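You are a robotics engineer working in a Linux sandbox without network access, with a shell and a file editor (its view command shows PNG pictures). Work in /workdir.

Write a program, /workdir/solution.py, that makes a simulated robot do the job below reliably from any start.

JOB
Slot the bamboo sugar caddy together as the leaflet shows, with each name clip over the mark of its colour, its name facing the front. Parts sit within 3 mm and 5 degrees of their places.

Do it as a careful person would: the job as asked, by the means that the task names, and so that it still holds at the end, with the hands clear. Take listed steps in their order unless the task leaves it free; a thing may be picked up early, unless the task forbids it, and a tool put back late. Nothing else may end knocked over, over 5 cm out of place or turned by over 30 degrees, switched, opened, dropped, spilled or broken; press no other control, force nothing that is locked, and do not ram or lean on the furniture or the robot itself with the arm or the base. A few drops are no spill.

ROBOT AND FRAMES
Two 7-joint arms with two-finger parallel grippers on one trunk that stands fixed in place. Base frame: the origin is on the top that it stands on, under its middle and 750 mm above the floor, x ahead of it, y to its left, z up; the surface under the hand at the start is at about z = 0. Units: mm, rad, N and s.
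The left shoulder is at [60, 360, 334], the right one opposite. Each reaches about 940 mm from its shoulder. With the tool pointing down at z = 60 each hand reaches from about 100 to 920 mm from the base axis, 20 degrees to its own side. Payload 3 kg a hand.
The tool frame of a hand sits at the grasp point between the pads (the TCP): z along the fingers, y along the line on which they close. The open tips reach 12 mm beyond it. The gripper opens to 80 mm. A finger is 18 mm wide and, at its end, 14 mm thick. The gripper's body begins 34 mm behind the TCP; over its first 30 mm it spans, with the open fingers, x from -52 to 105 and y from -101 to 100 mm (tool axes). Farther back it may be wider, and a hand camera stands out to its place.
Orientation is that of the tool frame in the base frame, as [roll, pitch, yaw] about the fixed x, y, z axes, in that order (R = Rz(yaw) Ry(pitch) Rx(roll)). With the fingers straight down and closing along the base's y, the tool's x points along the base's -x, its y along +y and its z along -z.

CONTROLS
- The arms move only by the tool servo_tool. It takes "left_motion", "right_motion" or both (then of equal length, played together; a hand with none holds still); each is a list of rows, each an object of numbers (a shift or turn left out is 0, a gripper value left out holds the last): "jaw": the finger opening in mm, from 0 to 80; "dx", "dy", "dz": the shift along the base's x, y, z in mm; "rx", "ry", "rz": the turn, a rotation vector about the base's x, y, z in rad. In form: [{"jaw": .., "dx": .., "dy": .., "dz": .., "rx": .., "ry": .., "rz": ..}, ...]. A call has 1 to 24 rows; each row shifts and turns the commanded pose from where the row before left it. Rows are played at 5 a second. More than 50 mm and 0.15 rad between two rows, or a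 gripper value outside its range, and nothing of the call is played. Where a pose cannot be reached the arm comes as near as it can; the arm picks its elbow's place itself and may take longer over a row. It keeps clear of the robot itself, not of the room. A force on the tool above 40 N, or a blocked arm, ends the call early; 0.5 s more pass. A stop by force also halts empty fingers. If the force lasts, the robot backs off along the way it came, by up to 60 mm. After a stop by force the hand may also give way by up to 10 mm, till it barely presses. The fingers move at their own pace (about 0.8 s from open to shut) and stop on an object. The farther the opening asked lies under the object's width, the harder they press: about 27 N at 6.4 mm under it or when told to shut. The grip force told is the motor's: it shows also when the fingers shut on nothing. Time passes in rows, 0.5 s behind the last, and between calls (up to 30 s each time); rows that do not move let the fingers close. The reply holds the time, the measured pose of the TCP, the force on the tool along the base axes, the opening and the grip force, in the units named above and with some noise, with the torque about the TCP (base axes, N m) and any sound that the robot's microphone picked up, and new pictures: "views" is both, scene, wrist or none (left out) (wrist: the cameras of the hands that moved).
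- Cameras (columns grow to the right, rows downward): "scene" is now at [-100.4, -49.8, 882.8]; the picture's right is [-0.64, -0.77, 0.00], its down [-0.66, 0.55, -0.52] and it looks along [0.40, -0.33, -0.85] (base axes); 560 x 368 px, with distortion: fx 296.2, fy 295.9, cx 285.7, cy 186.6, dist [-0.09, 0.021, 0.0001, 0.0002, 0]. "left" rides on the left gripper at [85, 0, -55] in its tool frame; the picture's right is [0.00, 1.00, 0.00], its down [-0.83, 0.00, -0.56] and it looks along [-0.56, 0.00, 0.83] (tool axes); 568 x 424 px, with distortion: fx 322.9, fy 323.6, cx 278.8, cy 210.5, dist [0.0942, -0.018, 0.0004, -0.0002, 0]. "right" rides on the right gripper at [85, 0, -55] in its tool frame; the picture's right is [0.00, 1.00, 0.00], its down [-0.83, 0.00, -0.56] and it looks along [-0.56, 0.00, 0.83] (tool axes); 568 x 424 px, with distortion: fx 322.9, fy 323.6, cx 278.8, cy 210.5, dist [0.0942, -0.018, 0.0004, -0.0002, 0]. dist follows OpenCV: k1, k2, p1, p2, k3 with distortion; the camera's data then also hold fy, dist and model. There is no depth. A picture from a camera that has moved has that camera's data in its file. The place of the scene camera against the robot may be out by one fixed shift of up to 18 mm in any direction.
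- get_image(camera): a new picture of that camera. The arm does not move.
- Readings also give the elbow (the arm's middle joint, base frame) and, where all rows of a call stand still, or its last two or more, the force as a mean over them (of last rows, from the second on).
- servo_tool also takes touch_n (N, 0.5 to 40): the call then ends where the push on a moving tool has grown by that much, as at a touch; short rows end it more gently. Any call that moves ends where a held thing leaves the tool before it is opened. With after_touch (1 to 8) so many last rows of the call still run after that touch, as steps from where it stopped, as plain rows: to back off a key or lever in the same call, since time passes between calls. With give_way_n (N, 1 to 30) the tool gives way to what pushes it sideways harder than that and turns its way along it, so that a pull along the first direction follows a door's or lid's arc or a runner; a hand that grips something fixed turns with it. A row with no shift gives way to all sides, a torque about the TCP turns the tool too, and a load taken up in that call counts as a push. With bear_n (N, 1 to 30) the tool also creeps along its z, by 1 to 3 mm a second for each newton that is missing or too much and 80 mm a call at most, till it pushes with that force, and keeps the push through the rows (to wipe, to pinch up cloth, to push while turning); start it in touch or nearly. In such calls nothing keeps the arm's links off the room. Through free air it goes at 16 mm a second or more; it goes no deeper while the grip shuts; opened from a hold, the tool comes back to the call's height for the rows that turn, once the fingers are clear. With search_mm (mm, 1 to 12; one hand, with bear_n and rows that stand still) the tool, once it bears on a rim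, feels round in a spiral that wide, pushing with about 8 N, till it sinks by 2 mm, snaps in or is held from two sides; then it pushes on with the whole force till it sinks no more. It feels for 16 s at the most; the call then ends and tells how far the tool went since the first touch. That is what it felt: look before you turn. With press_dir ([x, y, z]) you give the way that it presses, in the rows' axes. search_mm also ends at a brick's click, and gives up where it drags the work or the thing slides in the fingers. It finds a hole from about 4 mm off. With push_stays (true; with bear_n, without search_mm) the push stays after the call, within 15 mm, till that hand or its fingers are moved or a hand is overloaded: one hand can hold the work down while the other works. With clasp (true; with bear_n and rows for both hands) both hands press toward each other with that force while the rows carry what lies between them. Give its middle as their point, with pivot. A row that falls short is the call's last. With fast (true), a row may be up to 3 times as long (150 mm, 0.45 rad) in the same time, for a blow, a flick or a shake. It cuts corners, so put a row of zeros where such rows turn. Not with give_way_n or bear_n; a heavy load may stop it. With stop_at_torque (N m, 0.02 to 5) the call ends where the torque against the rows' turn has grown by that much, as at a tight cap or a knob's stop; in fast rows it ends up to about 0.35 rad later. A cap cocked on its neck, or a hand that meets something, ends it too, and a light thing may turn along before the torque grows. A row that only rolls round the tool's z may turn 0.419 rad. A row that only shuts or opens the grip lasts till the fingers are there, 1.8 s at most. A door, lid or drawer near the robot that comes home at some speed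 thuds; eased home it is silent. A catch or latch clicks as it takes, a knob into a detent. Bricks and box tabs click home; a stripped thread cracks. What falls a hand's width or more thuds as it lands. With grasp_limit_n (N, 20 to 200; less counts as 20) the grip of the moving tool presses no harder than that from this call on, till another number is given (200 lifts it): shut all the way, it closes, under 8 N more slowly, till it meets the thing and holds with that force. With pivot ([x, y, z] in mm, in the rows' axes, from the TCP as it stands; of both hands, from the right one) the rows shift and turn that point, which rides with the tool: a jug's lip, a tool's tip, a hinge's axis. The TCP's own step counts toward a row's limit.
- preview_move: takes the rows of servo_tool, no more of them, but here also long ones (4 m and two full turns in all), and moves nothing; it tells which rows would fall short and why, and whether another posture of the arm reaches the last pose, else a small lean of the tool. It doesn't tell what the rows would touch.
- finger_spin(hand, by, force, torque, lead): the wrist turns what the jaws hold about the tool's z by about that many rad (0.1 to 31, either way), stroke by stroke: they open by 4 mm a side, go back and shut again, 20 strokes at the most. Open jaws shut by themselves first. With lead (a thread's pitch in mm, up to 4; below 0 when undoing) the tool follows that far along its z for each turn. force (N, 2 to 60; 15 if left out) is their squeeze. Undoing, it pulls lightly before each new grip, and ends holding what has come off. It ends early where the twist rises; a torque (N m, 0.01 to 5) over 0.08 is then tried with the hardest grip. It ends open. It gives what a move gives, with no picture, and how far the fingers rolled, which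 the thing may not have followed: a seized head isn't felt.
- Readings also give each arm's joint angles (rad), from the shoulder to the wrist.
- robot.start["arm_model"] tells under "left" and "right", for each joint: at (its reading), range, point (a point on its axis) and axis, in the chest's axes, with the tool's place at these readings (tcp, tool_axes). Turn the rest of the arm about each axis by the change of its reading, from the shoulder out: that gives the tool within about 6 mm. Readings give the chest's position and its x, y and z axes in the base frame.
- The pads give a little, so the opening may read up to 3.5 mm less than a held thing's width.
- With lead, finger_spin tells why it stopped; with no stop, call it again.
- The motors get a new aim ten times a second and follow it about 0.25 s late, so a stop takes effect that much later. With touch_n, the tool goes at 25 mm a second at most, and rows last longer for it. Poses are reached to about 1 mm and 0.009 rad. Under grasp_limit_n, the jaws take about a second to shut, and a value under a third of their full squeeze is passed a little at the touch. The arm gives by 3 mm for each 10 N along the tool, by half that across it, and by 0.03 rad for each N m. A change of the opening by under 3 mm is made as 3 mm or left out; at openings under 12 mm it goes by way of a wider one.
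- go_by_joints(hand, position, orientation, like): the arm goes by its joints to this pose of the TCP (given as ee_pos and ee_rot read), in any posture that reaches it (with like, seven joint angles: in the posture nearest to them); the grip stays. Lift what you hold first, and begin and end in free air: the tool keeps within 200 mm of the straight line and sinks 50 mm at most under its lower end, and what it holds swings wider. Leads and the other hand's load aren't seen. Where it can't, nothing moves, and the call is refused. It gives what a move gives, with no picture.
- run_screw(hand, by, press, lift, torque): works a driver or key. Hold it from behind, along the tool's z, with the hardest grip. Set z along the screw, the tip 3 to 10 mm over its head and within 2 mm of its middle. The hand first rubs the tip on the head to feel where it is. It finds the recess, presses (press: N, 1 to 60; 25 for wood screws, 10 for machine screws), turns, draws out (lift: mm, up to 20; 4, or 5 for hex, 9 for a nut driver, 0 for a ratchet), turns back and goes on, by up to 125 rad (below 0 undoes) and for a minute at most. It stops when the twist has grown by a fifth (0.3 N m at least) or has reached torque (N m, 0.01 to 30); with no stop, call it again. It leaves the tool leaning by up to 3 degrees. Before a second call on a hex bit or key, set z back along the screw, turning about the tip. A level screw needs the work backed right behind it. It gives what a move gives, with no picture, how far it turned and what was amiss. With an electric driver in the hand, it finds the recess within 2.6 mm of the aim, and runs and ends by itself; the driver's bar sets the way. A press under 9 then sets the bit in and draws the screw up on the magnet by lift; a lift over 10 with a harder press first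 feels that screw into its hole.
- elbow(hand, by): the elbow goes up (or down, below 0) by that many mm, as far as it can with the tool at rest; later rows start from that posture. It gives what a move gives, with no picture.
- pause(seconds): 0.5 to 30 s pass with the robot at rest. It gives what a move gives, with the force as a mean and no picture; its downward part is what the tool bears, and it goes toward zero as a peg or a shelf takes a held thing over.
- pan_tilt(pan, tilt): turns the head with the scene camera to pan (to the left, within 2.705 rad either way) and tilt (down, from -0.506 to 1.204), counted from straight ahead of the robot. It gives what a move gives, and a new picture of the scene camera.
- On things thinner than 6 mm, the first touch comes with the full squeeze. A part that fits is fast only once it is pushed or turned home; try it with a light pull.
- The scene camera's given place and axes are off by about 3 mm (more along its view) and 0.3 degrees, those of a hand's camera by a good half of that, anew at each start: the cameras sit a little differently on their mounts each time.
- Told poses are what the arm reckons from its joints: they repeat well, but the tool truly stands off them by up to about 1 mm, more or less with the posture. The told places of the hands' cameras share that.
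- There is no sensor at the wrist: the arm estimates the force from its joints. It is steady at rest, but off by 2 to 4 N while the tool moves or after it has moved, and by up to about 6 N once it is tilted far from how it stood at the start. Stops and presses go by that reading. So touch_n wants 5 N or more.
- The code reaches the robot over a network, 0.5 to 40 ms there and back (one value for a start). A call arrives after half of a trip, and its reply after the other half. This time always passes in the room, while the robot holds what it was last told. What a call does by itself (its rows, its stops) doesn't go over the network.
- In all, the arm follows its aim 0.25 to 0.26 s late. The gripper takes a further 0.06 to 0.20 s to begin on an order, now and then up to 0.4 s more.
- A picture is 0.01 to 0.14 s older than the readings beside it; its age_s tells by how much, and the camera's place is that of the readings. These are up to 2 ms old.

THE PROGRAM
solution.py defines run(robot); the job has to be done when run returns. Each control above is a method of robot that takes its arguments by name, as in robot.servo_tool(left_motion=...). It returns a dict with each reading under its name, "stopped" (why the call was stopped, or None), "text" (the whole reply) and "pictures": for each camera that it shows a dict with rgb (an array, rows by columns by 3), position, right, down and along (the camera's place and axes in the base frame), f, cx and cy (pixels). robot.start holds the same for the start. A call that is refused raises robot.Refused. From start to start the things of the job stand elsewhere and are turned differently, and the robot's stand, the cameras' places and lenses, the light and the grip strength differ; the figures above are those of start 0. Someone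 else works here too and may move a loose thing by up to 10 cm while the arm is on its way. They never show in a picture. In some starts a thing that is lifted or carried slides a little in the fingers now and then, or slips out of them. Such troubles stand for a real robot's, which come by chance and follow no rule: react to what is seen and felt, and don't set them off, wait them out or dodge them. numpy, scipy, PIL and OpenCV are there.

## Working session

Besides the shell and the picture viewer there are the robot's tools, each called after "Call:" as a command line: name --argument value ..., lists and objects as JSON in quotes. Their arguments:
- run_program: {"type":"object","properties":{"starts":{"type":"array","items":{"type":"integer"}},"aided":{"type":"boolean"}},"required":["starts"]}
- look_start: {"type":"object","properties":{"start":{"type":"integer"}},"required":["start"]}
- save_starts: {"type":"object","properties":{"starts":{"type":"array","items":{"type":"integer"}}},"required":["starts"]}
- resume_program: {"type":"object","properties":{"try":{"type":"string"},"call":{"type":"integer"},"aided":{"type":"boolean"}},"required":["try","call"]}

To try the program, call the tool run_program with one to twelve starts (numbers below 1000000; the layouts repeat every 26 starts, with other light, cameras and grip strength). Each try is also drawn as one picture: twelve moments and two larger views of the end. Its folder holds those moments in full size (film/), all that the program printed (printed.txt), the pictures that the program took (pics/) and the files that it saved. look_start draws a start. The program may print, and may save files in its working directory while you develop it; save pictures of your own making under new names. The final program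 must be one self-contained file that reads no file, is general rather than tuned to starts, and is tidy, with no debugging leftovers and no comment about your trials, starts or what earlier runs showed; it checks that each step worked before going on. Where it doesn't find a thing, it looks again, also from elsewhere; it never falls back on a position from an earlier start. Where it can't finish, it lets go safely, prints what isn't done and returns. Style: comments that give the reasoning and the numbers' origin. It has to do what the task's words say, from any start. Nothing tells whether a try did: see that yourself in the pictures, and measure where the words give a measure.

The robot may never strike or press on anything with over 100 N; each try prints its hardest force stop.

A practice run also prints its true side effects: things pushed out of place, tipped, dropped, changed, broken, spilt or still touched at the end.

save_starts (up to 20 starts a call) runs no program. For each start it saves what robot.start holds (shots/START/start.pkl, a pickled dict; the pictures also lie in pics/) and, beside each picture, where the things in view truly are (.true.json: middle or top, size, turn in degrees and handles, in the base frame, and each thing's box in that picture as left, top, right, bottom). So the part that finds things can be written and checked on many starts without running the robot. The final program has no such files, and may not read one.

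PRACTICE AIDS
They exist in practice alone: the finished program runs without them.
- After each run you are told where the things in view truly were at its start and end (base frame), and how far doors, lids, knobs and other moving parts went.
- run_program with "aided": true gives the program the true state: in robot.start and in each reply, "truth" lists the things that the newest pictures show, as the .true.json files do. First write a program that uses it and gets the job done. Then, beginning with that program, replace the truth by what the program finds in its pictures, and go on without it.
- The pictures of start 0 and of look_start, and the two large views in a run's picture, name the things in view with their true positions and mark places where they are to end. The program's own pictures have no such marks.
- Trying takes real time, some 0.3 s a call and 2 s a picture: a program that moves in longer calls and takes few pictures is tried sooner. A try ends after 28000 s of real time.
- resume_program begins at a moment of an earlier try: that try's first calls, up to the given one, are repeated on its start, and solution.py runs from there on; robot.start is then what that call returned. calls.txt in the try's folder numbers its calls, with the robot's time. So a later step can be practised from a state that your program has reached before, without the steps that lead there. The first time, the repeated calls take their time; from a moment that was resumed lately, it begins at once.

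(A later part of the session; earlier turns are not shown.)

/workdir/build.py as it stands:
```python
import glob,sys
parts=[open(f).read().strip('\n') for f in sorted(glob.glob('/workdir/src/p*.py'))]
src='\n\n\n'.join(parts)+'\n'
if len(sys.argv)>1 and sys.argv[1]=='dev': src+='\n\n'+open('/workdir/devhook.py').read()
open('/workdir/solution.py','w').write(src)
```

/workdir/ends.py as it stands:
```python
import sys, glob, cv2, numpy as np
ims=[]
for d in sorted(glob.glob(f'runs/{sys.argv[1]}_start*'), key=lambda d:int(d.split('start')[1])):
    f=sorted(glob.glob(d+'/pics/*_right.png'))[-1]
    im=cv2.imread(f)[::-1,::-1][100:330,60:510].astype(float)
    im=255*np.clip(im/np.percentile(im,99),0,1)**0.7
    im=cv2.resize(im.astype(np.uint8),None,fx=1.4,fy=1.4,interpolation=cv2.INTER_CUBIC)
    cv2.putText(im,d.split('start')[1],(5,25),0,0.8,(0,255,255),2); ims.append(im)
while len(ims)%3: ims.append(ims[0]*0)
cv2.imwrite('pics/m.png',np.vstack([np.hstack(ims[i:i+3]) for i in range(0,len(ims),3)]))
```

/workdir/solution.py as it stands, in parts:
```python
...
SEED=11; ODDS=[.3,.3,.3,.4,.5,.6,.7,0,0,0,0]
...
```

Call:
run_program --starts '[40,39,44,45]' --aided true

```text
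start 40: the program ran to its end; ended at 850 s after 423 calls; force stops 0; side effects: none; picture: runs/035_start40/film.png
truly, at the start (base frame, mm): caddy base middle [379.0, -517.0, 84.0], turned 91.0 degrees; stepped fin middle [393.0, -852.0, 71.0], turned -179.0 degrees; stepped fin middle [392.0, -787.0, 71.0], turned -179.0 degrees; stepped fin middle [391.0, -722.0, 71.0], turned -179.0 degrees; low cross wall middle [520.0, -225.0, 38.0], turned 91.0 degrees; middle cross wall middle [370.0, -227.0, 51.0], turned 91.0 degrees; high cross wall middle [290.0, -228.0, 63.0], turned 91.0 degrees; header sign middle [450.0, -226.0, 40.0], turned 91.0 degrees; name clip middle [543.0, -500.0, 39.0], turned 91.0 degrees; name clip middle [545.0, -640.0, 39.0], turned 91.0 degrees; name clip middle [543.0, -430.0, 39.0], turned 91.0 degrees; name clip middle [544.0, -570.0, 39.0], turned 91.0 degrees; long grey board middle [409.0, -517.0, 4.0], turned 91.0 degrees; wall holder middle [405.0, -227.0, 17.0], turned 91.0 degrees; clip rail middle [544.0, -535.0, 28.0], turned 91.0 degrees
truly, at the end (base frame, mm): caddy base middle [379.0, -517.0, 84.0], turned 91.0 degrees; stepped fin middle [380.0, -575.0, 69.0], turned -179.0 degrees; stepped fin middle [379.0, -517.0, 69.0], turned -179.0 degrees; stepped fin middle [378.0, -459.0, 69.0], turned -179.0 degrees; low cross wall middle [461.0, -516.0, 49.0], turned -89.0 degrees; middle cross wall middle [379.0, -517.0, 62.0], turned -89.0 degrees; high cross wall middle [297.0, -518.0, 74.0], turned -89.0 degrees; header sign middle [231.0, -518.0, 9.0], turned -93.0 degrees; name clip middle [543.0, -500.0, 39.0], turned 91.0 degrees; name clip middle [545.0, -640.0, 39.0], turned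 91.0 degrees; name clip middle [543.0, -430.0, 39.0], turned 91.0 degrees; name clip middle [544.0, -570.0, 39.0], turned 91.0 degrees; long grey board middle [409.0, -517.0, 4.0], turned 91.0 degrees
Trouble with the fin 2: it has slipped from the fingers
Trouble with the high cross wall: it has slipped from the fingers
Trouble with the low cross wall: it has slipped from the fingers
Trouble with the low cross wall: it lay where the hand had no room
Trouble with the header sign: it has slipped from the fingers
The job is broken off: the hand cannot get at the header sign where it has fallen
Not in place: header sign, name clip, name clip, name clip, name clip.
calls 423 t 850.0 cpu 243

start 39: the program ran to its end; ended at 977 s after 497 calls; force stops 0; side effects: none; picture: runs/035_start39/film.png
truly, at the start (base frame, mm): caddy base middle [298.0, -503.0, 84.0], turned 91.0 degrees; stepped fin middle [310.0, -708.0, 71.0], turned -179.0 degrees; low cross wall middle [439.0, -211.0, 38.0], turned 91.0 degrees; middle cross wall middle [289.0, -213.0, 51.0], turned 91.0 degrees; high cross wall middle [209.0, -214.0, 63.0], turned 91.0 degrees; header sign middle [369.0, -212.0, 40.0], turned 91.0 degrees; name clip middle [462.0, -486.0, 39.0], turned 91.0 degrees; name clip middle [464.0, -626.0, 39.0], turned 91.0 degrees; name clip middle [462.0, -416.0, 39.0], turned 91.0 degrees; name clip middle [463.0, -556.0, 39.0], turned 91.0 degrees; clip rail middle [463.0, -521.0, 28.0], turned 91.0 degrees; long grey board middle [328.0, -502.0, 4.0], turned 91.0 degrees; wall holder middle [324.0, -212.0, 17.0], turned 91.0 degrees; fin holder middle [311.0, -773.0, 17.0], turned 91.0 degrees
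truly, at the end (base frame, mm): caddy base middle [295.0, -505.0, 84.0], turned 92.0 degrees; stepped fin middle [297.0, -563.0, 69.0], turned -178.0 degrees; stepped fin middle [295.0, -505.0, 69.0], turned -178.0 degrees; stepped fin middle [294.0, -447.0, 69.0], turned -178.0 degrees; low cross wall middle [377.0, -503.0, 49.0], turned 92.0 degrees; middle cross wall middle [295.0, -505.0, 62.0], turned -88.0 degrees; high cross wall middle [214.0, -508.0, 74.0], turned -88.0 degrees; header sign middle [213.0, -508.0, 152.0], turned -88.0 degrees; name clip middle [462.0, -486.0, 39.0], turned 91.0 degrees; name clip middle [464.0, -626.0, 39.0], turned 91.0 degrees; name clip middle [462.0, -416.0, 39.0], turned 91.0 degrees; name clip middle [463.0, -556.0, 39.0], turned 91.0 degrees; long grey board middle [328.0, -503.0, 4.0], turned 91.0 degrees; leaflet middle [-38.0, -685.0, 133.0], turned 75.0 degrees; clip rail middle [463.0, -521.0, 28.0], turned 91.0 degrees; fin holder middle [311.0, -773.0, 17.0], turned 91.0 degrees
Trouble with the fin 3: it has slipped from the fingers
Trouble with the middle cross wall: it has slipped from the fingers
Trouble with the low cross wall: it has slipped from the fingers
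Trouble with the header sign: it has slipped from the fingers
The job is broken off: test over
Not in place: name clip, name clip, name clip, name clip.
calls 497 t 977.1 cpu 245

start 44: the program ran to its end; ended at 876 s after 460 calls; force stops 0; side effects: none; picture: runs/035_start44/film.png
truly, at the start (base frame, mm): caddy base middle [326.0, -486.0, 84.0], turned 90.0 degrees; stepped fin middle [337.0, -756.0, 71.0], turned -180.0 degrees; stepped fin middle [336.0, -691.0, 71.0], turned -180.0 degrees; low cross wall middle [469.0, -195.0, 38.0], turned 90.0 degrees; middle cross wall middle [319.0, -196.0, 51.0], turned 90.0 degrees; high cross wall middle [239.0, -196.0, 63.0], turned 90.0 degrees; header sign middle [399.0, -196.0, 40.0], turned 90.0 degrees; name clip middle [490.0, -470.0, 39.0], turned 90.0 degrees; name clip middle [491.0, -610.0, 39.0], turned 90.0 degrees; name clip middle [490.0, -400.0, 39.0], turned 90.0 degrees; name clip middle [491.0, -540.0, 39.0], turned 90.0 degrees; clip rail middle [491.0, -505.0, 28.0], turned 90.0 degrees; long grey board middle [356.0, -486.0, 4.0], turned 90.0 degrees; wall holder middle [354.0, -196.0, 17.0], turned 90.0 degrees
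truly, at the end (base frame, mm): caddy base middle [323.0, -486.0, 84.0], turned 90.0 degrees; stepped fin middle [323.0, -544.0, 69.0], turned -180.0 degrees; stepped fin middle [323.0, -486.0, 69.0], turned -180.0 degrees; stepped fin middle [323.0, -428.0, 69.0], turned -180.0 degrees; low cross wall middle [405.0, -486.0, 49.0], turned 90.0 degrees; middle cross wall middle [323.0, -486.0, 62.0], turned -90.0 degrees; high cross wall middle [241.0, -486.0, 74.0], turned -90.0 degrees; header sign middle [241.0, -486.0, 152.0], turned 90.0 degrees; name clip middle [490.0, -470.0, 39.0], turned 90.0 degrees; name clip middle [491.0, -610.0, 39.0], turned 90.0 degrees; name clip middle [490.0, -400.0, 39.0], turned 90.0 degrees; name clip middle [491.0, -540.0, 39.0], turned 90.0 degrees; long grey board middle [356.0, -486.0, 4.0], turned 90.0 degrees; clip rail middle [491.0, -505.0, 28.0], turned 90.0 degrees; leaflet middle [-21.0, -689.0, 133.0], turned 89.0 degrees; fin holder middle [336.0, -756.0, 17.0], turned 91.0 degrees
Trouble with the fin 1: it has slipped from the fingers
Trouble with the middle cross wall: it has slipped from the fingers
Trouble with the middle cross wall: the fingers get no hold of it
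Trouble with the middle cross wall: the fingers get no hold of it
Trouble with the header sign: it has slipped from the fingers
The job is broken off: test over
Not in place: name clip, name clip, name clip, name clip.
calls 460 t 876.3 cpu 205

start 45: the program ran to its end; ended at 364 s after 199 calls; force stops 0; side effects: none; picture: runs/035_start45/film.png
truly, at the start (base frame, mm): caddy base middle [362.0, -496.0, 84.0], turned -7.0 degrees; stepped fin middle [380.0, -736.0, 71.0], turned 180.0 degrees; stepped fin middle [381.0, -671.0, 71.0], turned 180.0 degrees; low cross wall middle [520.0, -177.0, 38.0], turned 90.0 degrees; middle cross wall middle [370.0, -176.0, 51.0], turned 90.0 degrees; high cross wall middle [290.0, -176.0, 63.0], turned 90.0 degrees; header sign middle [450.0, -177.0, 40.0], turned 90.0 degrees; name clip middle [538.0, -453.0, 39.0], turned 90.0 degrees; name clip middle [537.0, -593.0, 39.0], turned 90.0 degrees; name clip middle [538.0, -383.0, 39.0], turned 90.0 degrees; name clip middle [537.0, -523.0, 39.0], turned 90.0 degrees; long grey board middle [402.0, -466.0, 4.0], turned 90.0 degrees; clip rail middle [537.0, -488.0, 28.0], turned 90.0 degrees; wall holder middle [405.0, -176.0, 17.0], turned 90.0 degrees; fin holder middle [380.0, -736.0, 17.0], turned 90.0 degrees
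truly, at the end (base frame, mm): caddy base middle [362.0, -496.0, 84.0], turned -7.0 degrees; stepped fin middle [305.0, -488.0, 69.0], turned 83.0 degrees; stepped fin middle [362.0, -497.0, 69.0], turned 82.0 degrees; stepped fin middle [420.0, -504.0, 69.0], turned 82.0 degrees; low cross wall middle [520.0, -177.0, 38.0], turned 90.0 degrees; middle cross wall middle [370.0, -175.0, 51.0], turned 90.0 degrees; high cross wall middle [349.0, -346.0, 22.0], turned -7.0 degrees; header sign middle [450.0, -176.0, 40.0], turned 90.0 degrees; name clip middle [538.0, -453.0, 39.0], turned 90.0 degrees; name clip middle [537.0, -593.0, 39.0], turned 90.0 degrees; name clip middle [538.0, -383.0, 39.0], turned 90.0 degrees; name clip middle [537.0, -523.0, 39.0], turned 90.0 degrees; wall holder middle [405.0, -176.0, 17.0], turned 90.0 degrees; long grey board middle [402.0, -466.0, 4.0], turned 90.0 degrees; clip rail middle [537.0, -488.0, 28.0], turned 90.0 degrees
Trouble with the fin 1: it has slipped from the fingers
Trouble with the high cross wall: it has slipped from the fingers
The job is broken off: the hand cannot get at the high cross wall where it has fallen
Not in place: high cross wall, middle cross wall, low cross wall, header sign, name clip, name clip, name clip, name clip.
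calls 199 t 364.0 cpu 88
```

```bash
cd /workdir && python3 build.py && cmp solution.py final_v7.py && md5sum solution.py && grep -c "SEED\|devhook\|truth" solution.py
```

```text
55875cc76e904899bffd707a24883f74  solution.py
0
```

Call:
run_program --starts '[156,159,161,169,171,173,174,176,177,178,179,180]'

```text
start 156: the program ran to its end; ended at 603 s after 384 calls; force stops 0; side effects: none; picture: runs/036_start156/film.png
truly, at the start (base frame, mm): caddy base middle [276.0, -513.0, 84.0], turned 88.0 degrees; stepped fin middle [276.0, -848.0, 71.0], turned 178.0 degrees; stepped fin middle [278.0, -784.0, 71.0], turned 178.0 degrees; stepped fin middle [280.0, -719.0, 71.0], turned 178.0 degrees; low cross wall middle [430.0, -228.0, 38.0], turned 88.0 degrees; middle cross wall middle [280.0, -223.0, 51.0], turned 88.0 degrees; high cross wall middle [200.0, -221.0, 63.0], turned 88.0 degrees; header sign middle [360.0, -226.0, 40.0], turned 88.0 degrees; name clip middle [442.0, -503.0, 39.0], turned 88.0 degrees; name clip middle [437.0, -643.0, 39.0], turned 88.0 degrees; name clip middle [444.0, -433.0, 39.0], turned 88.0 degrees; name clip middle [440.0, -573.0, 39.0], turned 88.0 degrees; long grey board middle [306.0, -514.0, 4.0], turned 88.0 degrees; clip rail middle [441.0, -538.0, 28.0], turned 88.0 degrees; wall holder middle [315.0, -224.0, 17.0], turned 88.0 degrees
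truly, at the end (base frame, mm): caddy base middle [276.0, -513.0, 84.0], turned 88.0 degrees; stepped fin middle [275.0, -571.0, 69.0], turned 178.0 degrees; stepped fin middle [277.0, -513.0, 69.0], turned 178.0 degrees; stepped fin middle [278.0, -455.0, 69.0], turned 178.0 degrees; low cross wall middle [358.0, -516.0, 49.0], turned 88.0 degrees; middle cross wall middle [276.0, -514.0, 62.0], turned -92.0 degrees; high cross wall middle [194.0, -511.0, 74.0], turned -92.0 degrees; header sign middle [194.0, -511.0, 152.0], turned -92.0 degrees; name clip middle [356.0, -604.0, 65.0], turned 88.0 degrees; name clip middle [358.0, -545.0, 65.0], turned 88.0 degrees; name clip middle [359.0, -487.0, 65.0], turned 88.0 degrees; name clip middle [361.0, -429.0, 65.0], turned 88.0 degrees; clip rail middle [438.0, -538.0, 28.0], turned 88.0 degrees; long grey board middle [306.0, -514.0, 4.0], turned 88.0 degrees; fin holder middle [278.0, -784.0, 17.0], turned 88.0 degrees; wall holder middle [314.0, -224.0, 17.0], turned 88.0 degrees
All parts were seen in their places.

start 159: the program ran to its end; ended at 590 s after 378 calls; force stops 0; side effects: none; picture: runs/036_start159/film.png
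truly, at the start (base frame, mm): caddy base middle [314.0, -422.0, 84.0], turned 88.0 degrees; stepped fin middle [312.0, -758.0, 71.0], turned 178.0 degrees; stepped fin middle [315.0, -693.0, 71.0], turned 178.0 degrees; stepped fin middle [317.0, -628.0, 71.0], turned 178.0 degrees; low cross wall middle [469.0, -138.0, 38.0], turned 88.0 degrees; middle cross wall middle [319.0, -132.0, 51.0], turned 88.0 degrees; high cross wall middle [239.0, -130.0, 63.0], turned 88.0 degrees; header sign middle [399.0, -135.0, 40.0], turned 88.0 degrees; name clip middle [479.0, -413.0, 39.0], turned 88.0 degrees; name clip middle [474.0, -553.0, 39.0], turned 88.0 degrees; name clip middle [482.0, -343.0, 39.0], turned 88.0 degrees; name clip middle [477.0, -483.0, 39.0], turned 88.0 degrees; fin holder middle [315.0, -693.0, 17.0], turned 88.0 degrees; clip rail middle [478.0, -448.0, 28.0], turned 88.0 degrees; long grey board middle [344.0, -423.0, 4.0], turned 88.0 degrees; wall holder middle [354.0, -134.0, 17.0], turned 88.0 degrees
truly, at the end (base frame, mm): caddy base middle [314.0, -422.0, 84.0], turned 88.0 degrees; stepped fin middle [312.0, -480.0, 69.0], turned 178.0 degrees; stepped fin middle [314.0, -422.0, 69.0], turned 178.0 degrees; stepped fin middle [316.0, -364.0, 69.0], turned 178.0 degrees; low cross wall middle [396.0, -425.0, 49.0], turned 88.0 degrees; middle cross wall middle [314.0, -423.0, 62.0], turned -92.0 degrees; high cross wall middle [232.0, -420.0, 74.0], turned -92.0 degrees; header sign middle [232.0, -420.0, 152.0], turned -92.0 degrees; name clip middle [393.0, -511.0, 65.0], turned 88.0 degrees; name clip middle [394.0, -455.0, 65.0], turned 88.0 degrees; name clip middle [396.0, -397.0, 65.0], turned 88.0 degrees; name clip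 middle [399.0, -339.0, 65.0], turned 88.0 degrees; clip rail middle [478.0, -448.0, 28.0], turned 88.0 degrees; long grey board middle [344.0, -423.0, 4.0], turned 88.0 degrees; fin holder middle [315.0, -692.0, 17.0], turned 88.0 degrees; wall holder middle [354.0, -134.0, 17.0], turned 88.0 degrees
All parts were seen in their places.

start 161: the program ran to its end; ended at 843 s after 494 calls; force stops 0; side effects: none; picture: runs/036_start161/film.png
truly, at the start (base frame, mm): caddy base middle [368.0, -471.0, 84.0], turned 87.0 degrees; stepped fin middle [363.0, -806.0, 71.0], turned 177.0 degrees; stepped fin middle [366.0, -741.0, 71.0], turned 177.0 degrees; stepped fin middle [369.0, -676.0, 71.0], turned 177.0 degrees; low cross wall middle [527.0, -188.0, 38.0], turned 87.0 degrees; middle cross wall middle [377.0, -181.0, 51.0], turned 87.0 degrees; high cross wall middle [297.0, -177.0, 63.0], turned 87.0 degrees; header sign middle [457.0, -185.0, 40.0], turned 87.0 degrees; name clip middle [534.0, -464.0, 39.0], turned 87.0 degrees; name clip middle [527.0, -603.0, 39.0], turned 87.0 degrees; name clip middle [537.0, -394.0, 39.0], turned 87.0 degrees; name clip middle [531.0, -534.0, 39.0], turned 87.0 degrees; long grey board middle [398.0, -472.0, 4.0], turned 87.0 degrees; wall holder middle [412.0, -183.0, 17.0], turned 87.0 degrees; clip rail middle [532.0, -499.0, 28.0], turned 87.0 degrees; fin holder middle [366.0, -741.0, 17.0], turned 87.0 degrees
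truly, at the end (base frame, mm): caddy base middle [368.0, -471.0, 84.0], turned 88.0 degrees; stepped fin middle [366.0, -529.0, 69.0], turned 177.0 degrees; stepped fin middle [369.0, -471.0, 69.0], turned 178.0 degrees; stepped fin middle [371.0, -413.0, 69.0], turned 177.0 degrees; low cross wall middle [450.0, -475.0, 49.0], turned 88.0 degrees; middle cross wall middle [368.0, -471.0, 62.0], turned -92.0 degrees; high cross wall middle [287.0, -468.0, 74.0], turned -92.0 degrees; header sign middle [287.0, -468.0, 152.0], turned 88.0 degrees; name clip middle [447.0, -562.0, 65.0], turned 87.0 degrees; name clip middle [449.0, -503.0, 65.0], turned 88.0 degrees; name clip middle [452.0, -446.0, 65.0], turned 88.0 degrees; name clip middle [454.0, -389.0, 65.0], turned 88.0 degrees; clip rail middle [531.0, -499.0, 28.0], turned 87.0 degrees; long grey board middle [398.0, -472.0, 4.0], turned 87.0 degrees; fin holder middle [366.0, -742.0, 17.0], turned 87.0 degrees; wall holder middle [410.0, -183.0, 17.0], turned 87.0 degrees
Trouble with the fin 2: it has slipped from the fingers
Trouble with the header sign: it slips from the fingers
Trouble with the header sign: it slips from the fingers
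All parts were seen in their places.

start 169: the program ran to its end; ended at 571 s after 380 calls; force stops 0; side effects: none; picture: runs/036_start169/film.png
truly, at the start (base frame, mm): caddy base middle [298.0, -503.0, 84.0], turned 91.0 degrees; stepped fin middle [312.0, -838.0, 71.0], turned -179.0 degrees; stepped fin middle [311.0, -773.0, 71.0], turned -179.0 degrees; stepped fin middle [310.0, -708.0, 71.0], turned -179.0 degrees; low cross wall middle [439.0, -211.0, 38.0], turned 91.0 degrees; middle cross wall middle [289.0, -213.0, 51.0], turned 91.0 degrees; high cross wall middle [209.0, -214.0, 63.0], turned 91.0 degrees; header sign middle [369.0, -212.0, 40.0], turned 91.0 degrees; name clip middle [462.0, -486.0, 39.0], turned 91.0 degrees; name clip middle [464.0, -626.0, 39.0], turned 91.0 degrees; name clip middle [462.0, -416.0, 39.0], turned 91.0 degrees; name clip middle [463.0, -556.0, 39.0], turned 91.0 degrees; long grey board middle [328.0, -502.0, 4.0], turned 91.0 degrees; clip rail middle [463.0, -521.0, 28.0], turned 91.0 degrees; fin holder middle [311.0, -773.0, 17.0], turned 91.0 degrees; wall holder middle [324.0, -212.0, 17.0], turned 91.0 degrees
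truly, at the end (base frame, mm): caddy base middle [298.0, -503.0, 84.0], turned 91.0 degrees; stepped fin middle [299.0, -561.0, 69.0], turned -179.0 degrees; stepped fin middle [298.0, -503.0, 69.0], turned -179.0 degrees; stepped fin middle [297.0, -445.0, 69.0], turned -179.0 degrees; low cross wall middle [380.0, -503.0, 49.0], turned 91.0 degrees; middle cross wall middle [298.0, -503.0, 62.0], turned -89.0 degrees; high cross wall middle [216.0, -504.0, 74.0], turned -89.0 degrees; header sign middle [216.0, -504.0, 152.0], turned -89.0 degrees; name clip middle [381.0, -589.0, 65.0], turned 91.0 degrees; name clip middle [380.0, -533.0, 65.0], turned 91.0 degrees; name clip middle [379.0, -474.0, 65.0], turned 91.0 degrees; name clip middle [378.0, -416.0, 65.0], turned 91.0 degrees; clip rail middle [462.0, -521.0, 28.0], turned 91.0 degrees; long grey board middle [328.0, -502.0, 4.0], turned 91.0 degrees; fin holder middle [311.0, -773.0, 17.0], turned 91.0 degrees; wall holder middle [324.0, -213.0, 17.0], turned 91.0 degrees
All parts were seen in their places.

start 171: the program ran to its end; ended at 297 s after 163 calls; force stops 0; side effects: none; picture: runs/036_start171/film.png
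truly, at the start (base frame, mm): caddy base middle [310.0, -412.0, 84.0], turned 90.0 degrees; stepped fin middle [322.0, -747.0, 71.0], turned -180.0 degrees; stepped fin middle [322.0, -682.0, 71.0], turned -180.0 degrees; stepped fin middle [321.0, -617.0, 71.0], turned -180.0 degrees; low cross wall middle [453.0, -121.0, 38.0], turned 90.0 degrees; middle cross wall middle [303.0, -122.0, 51.0], turned 90.0 degrees; high cross wall middle [223.0, -123.0, 63.0], turned 90.0 degrees; header sign middle [383.0, -122.0, 40.0], turned 90.0 degrees; name clip middle [475.0, -396.0, 39.0], turned 90.0 degrees; name clip middle [476.0, -536.0, 39.0], turned 90.0 degrees; name clip middle [475.0, -326.0, 39.0], turned 90.0 degrees; name clip middle [476.0, -466.0, 39.0], turned 90.0 degrees; clip rail middle [475.0, -431.0, 28.0], turned 90.0 degrees; long grey board middle [340.0, -412.0, 4.0], turned 90.0 degrees; fin holder middle [322.0, -682.0, 17.0], turned 90.0 degrees; wall holder middle [338.0, -122.0, 17.0], turned 90.0 degrees
truly, at the end (base frame, mm): caddy base middle [310.0, -412.0, 84.0], turned 90.0 degrees; stepped fin middle [311.0, -470.0, 69.0], turned -180.0 degrees; stepped fin middle [310.0, -412.0, 69.0], turned -180.0 degrees; stepped fin middle [310.0, -354.0, 69.0], turned -180.0 degrees; low cross wall middle [453.0, -121.0, 38.0], turned 90.0 degrees; middle cross wall middle [303.0, -122.0, 51.0], turned 90.0 degrees; high cross wall middle [220.0, -119.0, 70.0], turned 90.0 degrees; header sign middle [383.0, -122.0, 40.0], turned 90.0 degrees; name clip middle [475.0, -396.0, 39.0], turned 90.0 degrees; name clip middle [476.0, -536.0, 39.0], turned 90.0 degrees; name clip middle [475.0, -326.0, 39.0], turned 90.0 degrees; name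 clip middle [476.0, -466.0, 39.0], turned 90.0 degrees; wall holder middle [338.0, -122.0, 17.0], turned 90.0 degrees; long grey board middle [340.0, -412.0, 4.0], turned 90.0 degrees
Trouble with the high cross wall: it has slipped from the fingers
Trouble with the high cross wall: there is no way back to its holder
Trouble with the high cross wall: there is no way back to its holder
Trouble with the high cross wall: there is no way back to its holder
Trouble with the high cross wall: there is no way back to its holder
Trouble with the high cross wall: there is no way back to its holder
Trouble with the high cross wall: there is no way back to its holder
The job is broken off: there is no way back to its holder
Trouble with the high cross wall: there is no way back to its holder
Trouble with the high cross wall: there is no way back to its holder
Trouble with the high cross wall: there is no way back to its holder
Not in place: high cross wall, middle cross wall, low cross wall, header sign, name clip, name clip, name clip, name clip.

start 173: the program ran to its end; ended at 556 s after 376 calls; force stops 0; side effects: none; picture: runs/036_start173/film.png
truly, at the start (base frame, mm): caddy base middle [373.0, -495.0, 84.0], turned 91.0 degrees; stepped fin middle [386.0, -765.0, 71.0], turned -179.0 degrees; stepped fin middle [385.0, -700.0, 71.0], turned -179.0 degrees; low cross wall middle [516.0, -204.0, 38.0], turned 91.0 degrees; middle cross wall middle [366.0, -205.0, 51.0], turned 91.0 degrees; high cross wall middle [286.0, -206.0, 63.0], turned 91.0 degrees; header sign middle [446.0, -205.0, 40.0], turned 91.0 degrees; name clip middle [538.0, -479.0, 39.0], turned 91.0 degrees; name clip middle [540.0, -619.0, 39.0], turned 91.0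 degrees; name clip middle [538.0, -409.0, 39.0], turned 91.0 degrees; name clip middle [539.0, -549.0, 39.0], turned 91.0 degrees; clip rail middle [539.0, -514.0, 28.0], turned 91.0 degrees; long grey board middle [403.0, -495.0, 4.0], turned 91.0 degrees; wall holder middle [401.0, -205.0, 17.0], turned 91.0 degrees; fin holder middle [386.0, -765.0, 17.0], turned 91.0 degrees
truly, at the end (base frame, mm): caddy base middle [373.0, -495.0, 84.0], turned 91.0 degrees; stepped fin middle [374.0, -553.0, 69.0], turned -179.0 degrees; stepped fin middle [374.0, -495.0, 69.0], turned -179.0 degrees; stepped fin middle [373.0, -437.0, 69.0], turned -179.0 degrees; low cross wall middle [456.0, -494.0, 49.0], turned 91.0 degrees; middle cross wall middle [374.0, -495.0, 62.0], turned -89.0 degrees; high cross wall middle [292.0, -497.0, 74.0], turned -89.0 degrees; header sign middle [292.0, -496.0, 152.0], turned -89.0 degrees; name clip middle [458.0, -581.0, 65.0], turned 91.0 degrees; name clip middle [457.0, -523.0, 65.0], turned 91.0 degrees; name clip middle [456.0, -465.0, 65.0], turned 91.0 degrees; name clip middle [454.0, -409.0, 65.0], turned 91.0 degrees; clip rail middle [538.0, -514.0, 28.0], turned 90.0 degrees; long grey board middle [404.0, -495.0, 4.0], turned 91.0 degrees; fin holder middle [386.0, -765.0, 17.0], turned 91.0 degrees; wall holder middle [400.0, -205.0, 17.0], turned 91.0 degrees
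All parts were seen in their places.

start 174: the program ran to its end; ended at 569 s after 380 calls; force stops 0; side effects: none; picture: runs/036_start174/film.png
truly, at the start (base frame, mm): caddy base middle [326.0, -486.0, 84.0], turned 90.0 degrees; stepped fin middle [337.0, -821.0, 71.0], turned -180.0 degrees; stepped fin middle [337.0, -756.0, 71.0], turned -180.0 degrees; stepped fin middle [336.0, -691.0, 71.0], turned -180.0 degrees; low cross wall middle [469.0, -195.0, 38.0], turned 90.0 degrees; middle cross wall middle [319.0, -196.0, 51.0], turned 90.0 degrees; high cross wall middle [239.0, -196.0, 63.0], turned 90.0 degrees; header sign middle [399.0, -196.0, 40.0], turned 90.0 degrees; name clip middle [490.0, -470.0, 39.0], turned 90.0 degrees; name clip middle [491.0, -610.0, 39.0], turned 90.0 degrees; name clip middle [490.0, -400.0, 39.0], turned 90.0 degrees; name clip middle [491.0, -540.0, 39.0], turned 90.0 degrees; long grey board middle [356.0, -486.0, 4.0], turned 90.0 degrees; clip rail middle [491.0, -505.0, 28.0], turned 90.0 degrees; fin holder middle [337.0, -756.0, 17.0], turned 90.0 degrees; wall holder middle [354.0, -196.0, 17.0], turned 90.0 degrees
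truly, at the end (base frame, mm): caddy base middle [325.0, -486.0, 84.0], turned 90.0 degrees; stepped fin middle [326.0, -544.0, 69.0], turned -179.0 degrees; stepped fin middle [326.0, -486.0, 69.0], turned -179.0 degrees; stepped fin middle [325.0, -428.0, 69.0], turned -179.0 degrees; low cross wall middle [408.0, -485.0, 49.0], turned 91.0 degrees; middle cross wall middle [326.0, -487.0, 62.0], turned -89.0 degrees; high cross wall middle [244.0, -487.0, 74.0], turned -90.0 degrees; header sign middle [244.0, -487.0, 152.0], turned -90.0 degrees; name clip middle [409.0, -572.0, 65.0], turned 91.0 degrees; name clip middle [408.0, -514.0, 65.0], turned 91.0 degrees; name clip middle [408.0, -458.0, 65.0], turned 91.0 degrees; name clip middle [407.0, -399.0, 65.0], turned 91.0 degrees; clip rail middle [491.0, -505.0, 28.0], turned 91.0 degrees; long grey board middle [356.0, -486.0, 4.0], turned 90.0 degrees; fin holder middle [337.0, -755.0, 17.0], turned 90.0 degrees; wall holder middle [354.0, -196.0, 17.0], turned 90.0 degrees
All parts were seen in their places.

start 176: the program ran to its end; ended at 572 s after 377 calls; force stops 0; side effects: none; picture: runs/036_start176/film.png
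truly, at the start (base frame, mm): caddy base middle [340.0, -413.0, 84.0], turned 91.0 degrees; stepped fin middle [357.0, -748.0, 71.0], turned -179.0 degrees; stepped fin middle [355.0, -683.0, 71.0], turned -179.0 degrees; stepped fin middle [354.0, -618.0, 71.0], turned -179.0 degrees; low cross wall middle [478.0, -120.0, 38.0], turned 91.0 degrees; middle cross wall middle [328.0, -123.0, 51.0], turned 91.0 degrees; high cross wall middle [248.0, -125.0, 63.0], turned 91.0 degrees; header sign middle [408.0, -122.0, 40.0], turned 91.0 degrees; name clip middle [504.0, -395.0, 39.0], turned 91.0 degrees; name clip middle [507.0, -535.0, 39.0], turned 91.0 degrees; name clip middle [503.0, -325.0, 39.0], turned 91.0 degrees; name clip middle [506.0, -465.0, 39.0], turned 91.0 degrees; long grey board middle [369.0, -412.0, 4.0], turned 91.0 degrees; clip rail middle [505.0, -430.0, 28.0], turned 91.0 degrees; wall holder middle [363.0, -123.0, 17.0], turned 91.0 degrees; fin holder middle [355.0, -683.0, 17.0], turned 91.0 degrees
truly, at the end (base frame, mm): caddy base middle [339.0, -413.0, 84.0], turned 91.0 degrees; stepped fin middle [341.0, -471.0, 69.0], turned -179.0 degrees; stepped fin middle [340.0, -413.0, 69.0], turned -179.0 degrees; stepped fin middle [339.0, -355.0, 69.0], turned -179.0 degrees; low cross wall middle [422.0, -412.0, 49.0], turned 91.0 degrees; middle cross wall middle [340.0, -413.0, 62.0], turned -89.0 degrees; high cross wall middle [258.0, -415.0, 74.0], turned -89.0 degrees; header sign middle [258.0, -415.0, 152.0], turned -89.0 degrees; name clip middle [424.0, -499.0, 65.0], turned 91.0 degrees; name clip middle [422.0, -441.0, 65.0], turned 91.0 degrees; name clip middle [421.0, -384.0, 65.0], turned 91.0 degrees; name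 clip middle [420.0, -326.0, 65.0], turned 91.0 degrees; clip rail middle [505.0, -430.0, 28.0], turned 91.0 degrees; long grey board middle [370.0, -412.0, 4.0], turned 91.0 degrees; fin holder middle [355.0, -683.0, 17.0], turned 91.0 degrees; wall holder middle [363.0, -123.0, 17.0], turned 91.0 degrees
All parts were seen in their places.

start 177: the program ran to its end; ended at 593 s after 380 calls; force stops 0; side effects: none; picture: runs/036_start177/film.png
truly, at the start (base frame, mm): caddy base middle [313.0, -456.0, 84.0], turned 89.0 degrees; stepped fin middle [315.0, -791.0, 71.0], turned 179.0 degrees; stepped fin middle [317.0, -726.0, 71.0], turned 179.0 degrees; stepped fin middle [318.0, -661.0, 71.0], turned 179.0 degrees; low cross wall middle [465.0, -169.0, 38.0], turned 89.0 degrees; middle cross wall middle [315.0, -166.0, 51.0], turned 89.0 degrees; high cross wall middle [235.0, -164.0, 63.0], turned 89.0 degrees; header sign middle [395.0, -168.0, 40.0], turned 89.0 degrees; name clip middle [479.0, -445.0, 39.0], turned 89.0 degrees; name clip middle [475.0, -585.0, 39.0], turned 89.0 degrees; name clip middle [480.0, -375.0, 39.0], turned 89.0 degrees; name clip middle [477.0, -515.0, 39.0], turned 89.0 degrees; long grey board middle [343.0, -456.0, 4.0], turned 89.0 degrees; clip rail middle [478.0, -480.0, 28.0], turned 89.0 degrees; wall holder middle [350.0, -166.0, 17.0], turned 89.0 degrees
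truly, at the end (base frame, mm): caddy base middle [313.0, -456.0, 84.0], turned 89.0 degrees; stepped fin middle [312.0, -514.0, 69.0], turned 179.0 degrees; stepped fin middle [314.0, -456.0, 69.0], turned 179.0 degrees; stepped fin middle [315.0, -398.0, 69.0], turned 179.0 degrees; low cross wall middle [395.0, -457.0, 49.0], turned 89.0 degrees; middle cross wall middle [313.0, -456.0, 62.0], turned -91.0 degrees; high cross wall middle [231.0, -454.0, 74.0], turned -91.0 degrees; header sign middle [231.0, -454.0, 152.0], turned -91.0 degrees; name clip middle [394.0, -545.0, 65.0], turned 89.0 degrees; name clip middle [395.0, -487.0, 65.0], turned 89.0 degrees; name clip middle [396.0, -430.0, 65.0], turned 89.0 degrees; name clip middle [397.0, -371.0, 65.0], turned 89.0 degrees; clip rail middle [477.0, -480.0, 28.0], turned 89.0 degrees; long grey board middle [343.0, -456.0, 4.0], turned 89.0 degrees; fin holder middle [317.0, -726.0, 17.0], turned 89.0 degrees; wall holder middle [351.0, -166.0, 17.0], turned 89.0 degrees
All parts were seen in their places.

start 178: the program ran to its end; ended at 602 s after 395 calls; force stops 0; side effects: none; picture: runs/036_start178/film.png
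truly, at the start (base frame, mm): caddy base middle [328.0, -429.0, 84.0], turned 89.0 degrees; stepped fin middle [332.0, -764.0, 71.0], turned 179.0 degrees; stepped fin middle [333.0, -699.0, 71.0], turned 179.0 degrees; stepped fin middle [334.0, -634.0, 71.0], turned 179.0 degrees; low cross wall middle [478.0, -142.0, 38.0], turned 89.0 degrees; middle cross wall middle [328.0, -139.0, 51.0], turned 89.0 degrees; high cross wall middle [248.0, -137.0, 63.0], turned 89.0 degrees; header sign middle [408.0, -140.0, 40.0], turned 89.0 degrees; name clip middle [493.0, -417.0, 39.0], turned 89.0 degrees; name clip middle [490.0, -557.0, 39.0], turned 89.0 degrees; name clip middle [494.0, -347.0, 39.0], turned 89.0 degrees; name clip middle [492.0, -487.0, 39.0], turned 89.0 degrees; clip rail middle [492.0, -452.0, 28.0], turned 89.0 degrees; fin holder middle [333.0, -699.0, 17.0], turned 89.0 degrees; long grey board middle [358.0, -429.0, 4.0], turned 89.0 degrees; wall holder middle [363.0, -140.0, 17.0], turned 89.0 degrees
truly, at the end (base frame, mm): caddy base middle [328.0, -429.0, 84.0], turned 89.0 degrees; stepped fin middle [327.0, -487.0, 69.0], turned 179.0 degrees; stepped fin middle [328.0, -429.0, 69.0], turned 179.0 degrees; stepped fin middle [328.0, -371.0, 69.0], turned 179.0 degrees; low cross wall middle [410.0, -430.0, 49.0], turned 89.0 degrees; middle cross wall middle [328.0, -429.0, 62.0], turned -91.0 degrees; high cross wall middle [246.0, -427.0, 74.0], turned -91.0 degrees; header sign middle [246.0, -427.0, 152.0], turned -91.0 degrees; name clip middle [408.0, -518.0, 65.0], turned 89.0 degrees; name clip middle [409.0, -461.0, 65.0], turned 89.0 degrees; name clip middle [410.0, -402.0, 65.0], turned 89.0 degrees; name clip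 middle [411.0, -344.0, 65.0], turned 89.0 degrees; clip rail middle [491.0, -452.0, 28.0], turned 89.0 degrees; long grey board middle [358.0, -430.0, 4.0], turned 89.0 degrees; fin holder middle [333.0, -699.0, 17.0], turned 89.0 degrees; wall holder middle [363.0, -140.0, 17.0], turned 89.0 degrees
Trouble with the name clip: it slips from the fingers
All parts were seen in their places.

start 179: the program ran to its end; ended at 548 s after 376 calls; force stops 0; side effects: none; picture: runs/036_start179/film.png
truly, at the start (base frame, mm): caddy base middle [382.0, -460.0, 84.0], turned 92.0 degrees; stepped fin middle [400.0, -730.0, 71.0], turned -178.0 degrees; stepped fin middle [398.0, -665.0, 71.0], turned -178.0 degrees; low cross wall middle [517.0, -166.0, 38.0], turned 92.0 degrees; middle cross wall middle [367.0, -171.0, 51.0], turned 92.0 degrees; high cross wall middle [287.0, -173.0, 63.0], turned 92.0 degrees; header sign middle [447.0, -168.0, 40.0], turned 92.0 degrees; name clip middle [546.0, -440.0, 39.0], turned 92.0 degrees; name clip middle [550.0, -580.0, 39.0], turned 92.0 degrees; name clip middle [544.0, -370.0, 39.0], turned 92.0 degrees; name clip middle [548.0, -510.0, 39.0], turned 92.0 degrees; long grey board middle [412.0, -459.0, 4.0], turned 92.0 degrees; clip rail middle [547.0, -475.0, 28.0], turned 92.0 degrees; wall holder middle [402.0, -169.0, 17.0], turned 92.0 degrees; fin holder middle [400.0, -730.0, 17.0], turned 92.0 degrees; leaflet middle [108.0, -711.0, 133.0], turned 91.0 degrees
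truly, at the end (base frame, mm): caddy base middle [382.0, -460.0, 84.0], turned 92.0 degrees; stepped fin middle [384.0, -518.0, 69.0], turned -178.0 degrees; stepped fin middle [382.0, -460.0, 69.0], turned -178.0 degrees; stepped fin middle [380.0, -402.0, 69.0], turned -178.0 degrees; low cross wall middle [463.0, -457.0, 49.0], turned 92.0 degrees; middle cross wall middle [382.0, -460.0, 62.0], turned -88.0 degrees; high cross wall middle [300.0, -464.0, 74.0], turned -88.0 degrees; header sign middle [300.0, -463.0, 152.0], turned -88.0 degrees; name clip middle [466.0, -544.0, 65.0], turned 92.0 degrees; name clip middle [464.0, -487.0, 65.0], turned 92.0 degrees; name clip middle [462.0, -429.0, 65.0], turned 92.0 degrees; name clip middle [461.0, -371.0, 65.0], turned 92.0 degrees; clip rail middle [545.0, -475.0, 28.0], turned 92.0 degrees; long grey board middle [412.0, -459.0, 4.0], turned 92.0 degrees; fin holder middle [400.0, -730.0, 17.0], turned 92.0 degrees; wall holder middle [402.0, -170.0, 17.0], turned 92.0 degrees
All parts were seen in their places.

start 180: the program ran to its end; ended at 657 s after 420 calls; force stops 0; side effects: none; picture: runs/036_start180/film.png
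truly, at the start (base frame, mm): caddy base middle [318.0, -420.0, 84.0], turned 90.0 degrees; stepped fin middle [328.0, -755.0, 71.0], turned -180.0 degrees; stepped fin middle [328.0, -690.0, 71.0], turned -180.0 degrees; stepped fin middle [328.0, -625.0, 71.0], turned -180.0 degrees; low cross wall middle [462.0, -130.0, 38.0], turned 90.0 degrees; middle cross wall middle [312.0, -130.0, 51.0], turned 90.0 degrees; high cross wall middle [232.0, -130.0, 63.0], turned 90.0 degrees; header sign middle [392.0, -130.0, 40.0], turned 90.0 degrees; name clip middle [483.0, -405.0, 39.0], turned 90.0 degrees; name clip middle [483.0, -545.0, 39.0], turned 90.0 degrees; name clip middle [482.0, -335.0, 39.0], turned 90.0 degrees; name clip middle [483.0, -475.0, 39.0], turned 90.0 degrees; clip rail middle [483.0, -440.0, 28.0], turned 90.0 degrees; long grey board middle [348.0, -420.0, 4.0], turned 90.0 degrees; fin holder middle [328.0, -690.0, 17.0], turned 90.0 degrees; wall holder middle [347.0, -130.0, 17.0], turned 90.0 degrees
truly, at the end (base frame, mm): caddy base middle [318.0, -420.0, 84.0], turned 90.0 degrees; stepped fin middle [318.0, -478.0, 69.0], turned -180.0 degrees; stepped fin middle [318.0, -420.0, 69.0], turned -180.0 degrees; stepped fin middle [318.0, -362.0, 69.0], turned -180.0 degrees; low cross wall middle [400.0, -420.0, 49.0], turned 90.0 degrees; middle cross wall middle [318.0, -420.0, 62.0], turned -90.0 degrees; high cross wall middle [236.0, -420.0, 74.0], turned -90.0 degrees; header sign middle [236.0, -420.0, 152.0], turned -90.0 degrees; name clip middle [400.0, -507.0, 65.0], turned 90.0 degrees; name clip middle [400.0, -450.0, 65.0], turned 90.0 degrees; name clip middle [400.0, -391.0, 65.0], turned 90.0 degrees; name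 clip middle [400.0, -333.0, 65.0], turned 90.0 degrees; clip rail middle [482.0, -440.0, 28.0], turned 90.0 degrees; long grey board middle [348.0, -420.0, 4.0], turned 90.0 degrees; fin holder middle [328.0, -690.0, 17.0], turned 90.0 degrees; wall holder middle [347.0, -130.0, 17.0], turned 90.0 degrees
Trouble with the high cross wall: it slips from the fingers
Trouble with the middle cross wall: it slips from the fingers
All parts were seen in their places.
```

```bash
cd /workdir && python3 - <<'EOF'
import glob, cv2, numpy as np
d='runs/036_start171'
F=sorted(glob.glob(d+'/pics/*.png'))
def ld(f):
    im=cv2.imread(f).astype(float); im=255*np.clip(im/np.percentile(im,99),0,1)**0.7
    im=im.astype(np.uint8); cv2.putText(im,f.split('/')[-1],(5,25),0,0.8,(0,255,255),2); return cv2.resize(im,None,fx=.75,fy=.75)
ims=[ld(f) for f in F[-8:]]
cv2.imwrite('pics/m.png',np.vstack([np.hstack(ims[i:i+4]) for i in range(0,len(ims),4)]))
EOF
sed -n 128,165p runs/036_start171/calls.txt | tr '\n' ';'
```

```text
128 207.2 s get_image;129 210.1 s go_by_joints;130 211.1 s pause;131 211.2 s get_image;132 215.5 s go_by_joints;133 216.6 s pause;134 216.6 s get_image;135 219.7 s go_by_joints;136 220.7 s pause;137 220.7 s get_image;138 223.0 s servo_tool;139 225.1 s go_by_joints;140 226.1 s pause;141 226.2 s get_image;142 230.2 s go_by_joints;143 231.2 s pause;144 231.3 s get_image;145 234.1 s go_by_joints;146 235.1 s pause;147 235.2 s get_image;148 237.7 s go_by_joints;149 238.8 s pause;150 238.8 s get_image;151 270.6 s go_by_joints;152 271.6 s pause;153 274.0 s servo_tool;154 274.0 s get_image;155 277.3 s servo_tool;156 278.6 s servo_tool;157 280.6 s servo_tool;158 282.6 s servo_tool;159 288.1 s servo_tool;160 291.3 s servo_tool;161 292.8 s servo_tool;162 295.4 s servo_tool;163 296.7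 s servo_tool;
```

View /workdir/pics/m.png

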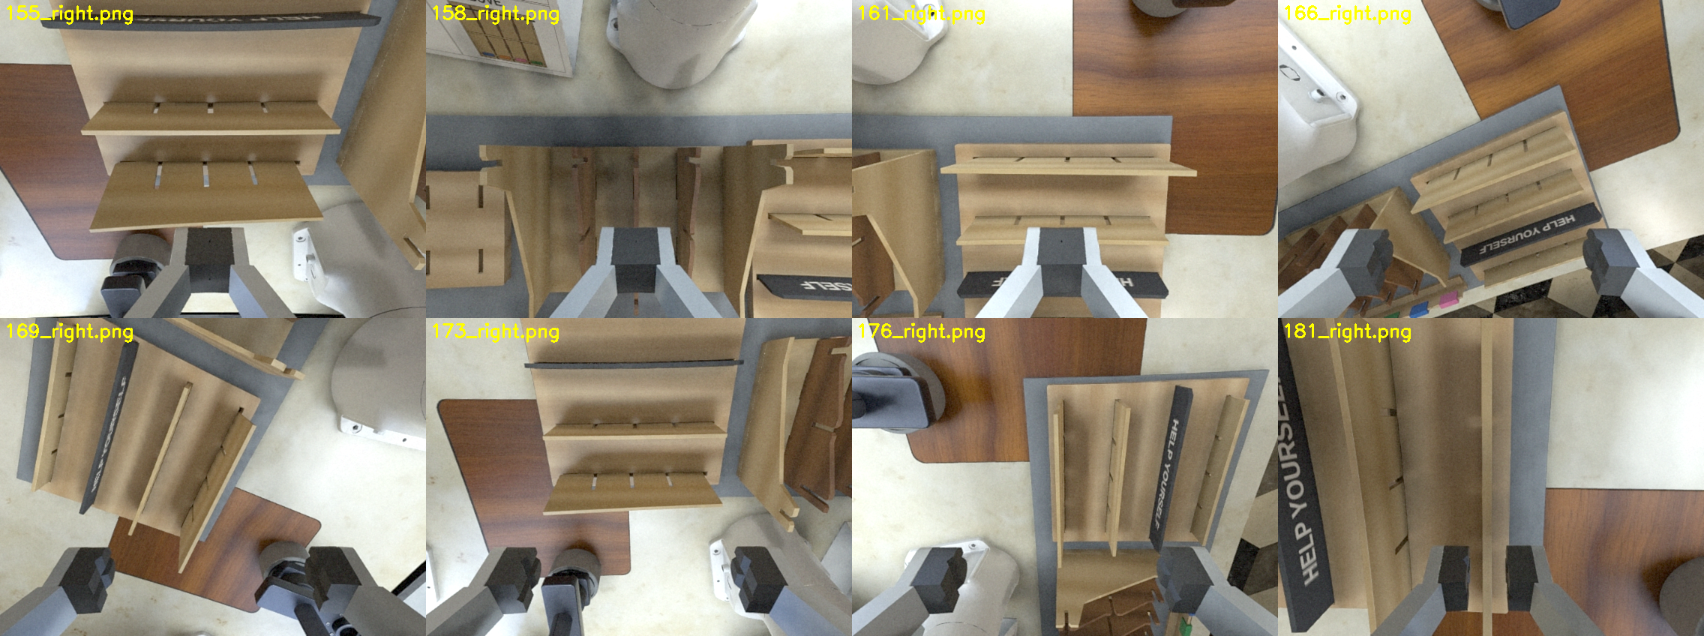

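```bash
cd /workdir && md5sum solution.py final_v7.py && python3 ends.py 036 && wc -l src/*.py
```

```text
55875cc76e904899bffd707a24883f74  solution.py
55875cc76e904899bffd707a24883f74  final_v7.py
   23 src/p0_head.py
   61 src/p1_math.py
   91 src/p2_shape.py
  161 src/p3_view.py
   71 src/p4_kit.py
  242 src/p5_fit.py
  185 src/p6_reach.py
   81 src/p7_arm.py
  933 src/p8_job.py
 1848 total
```

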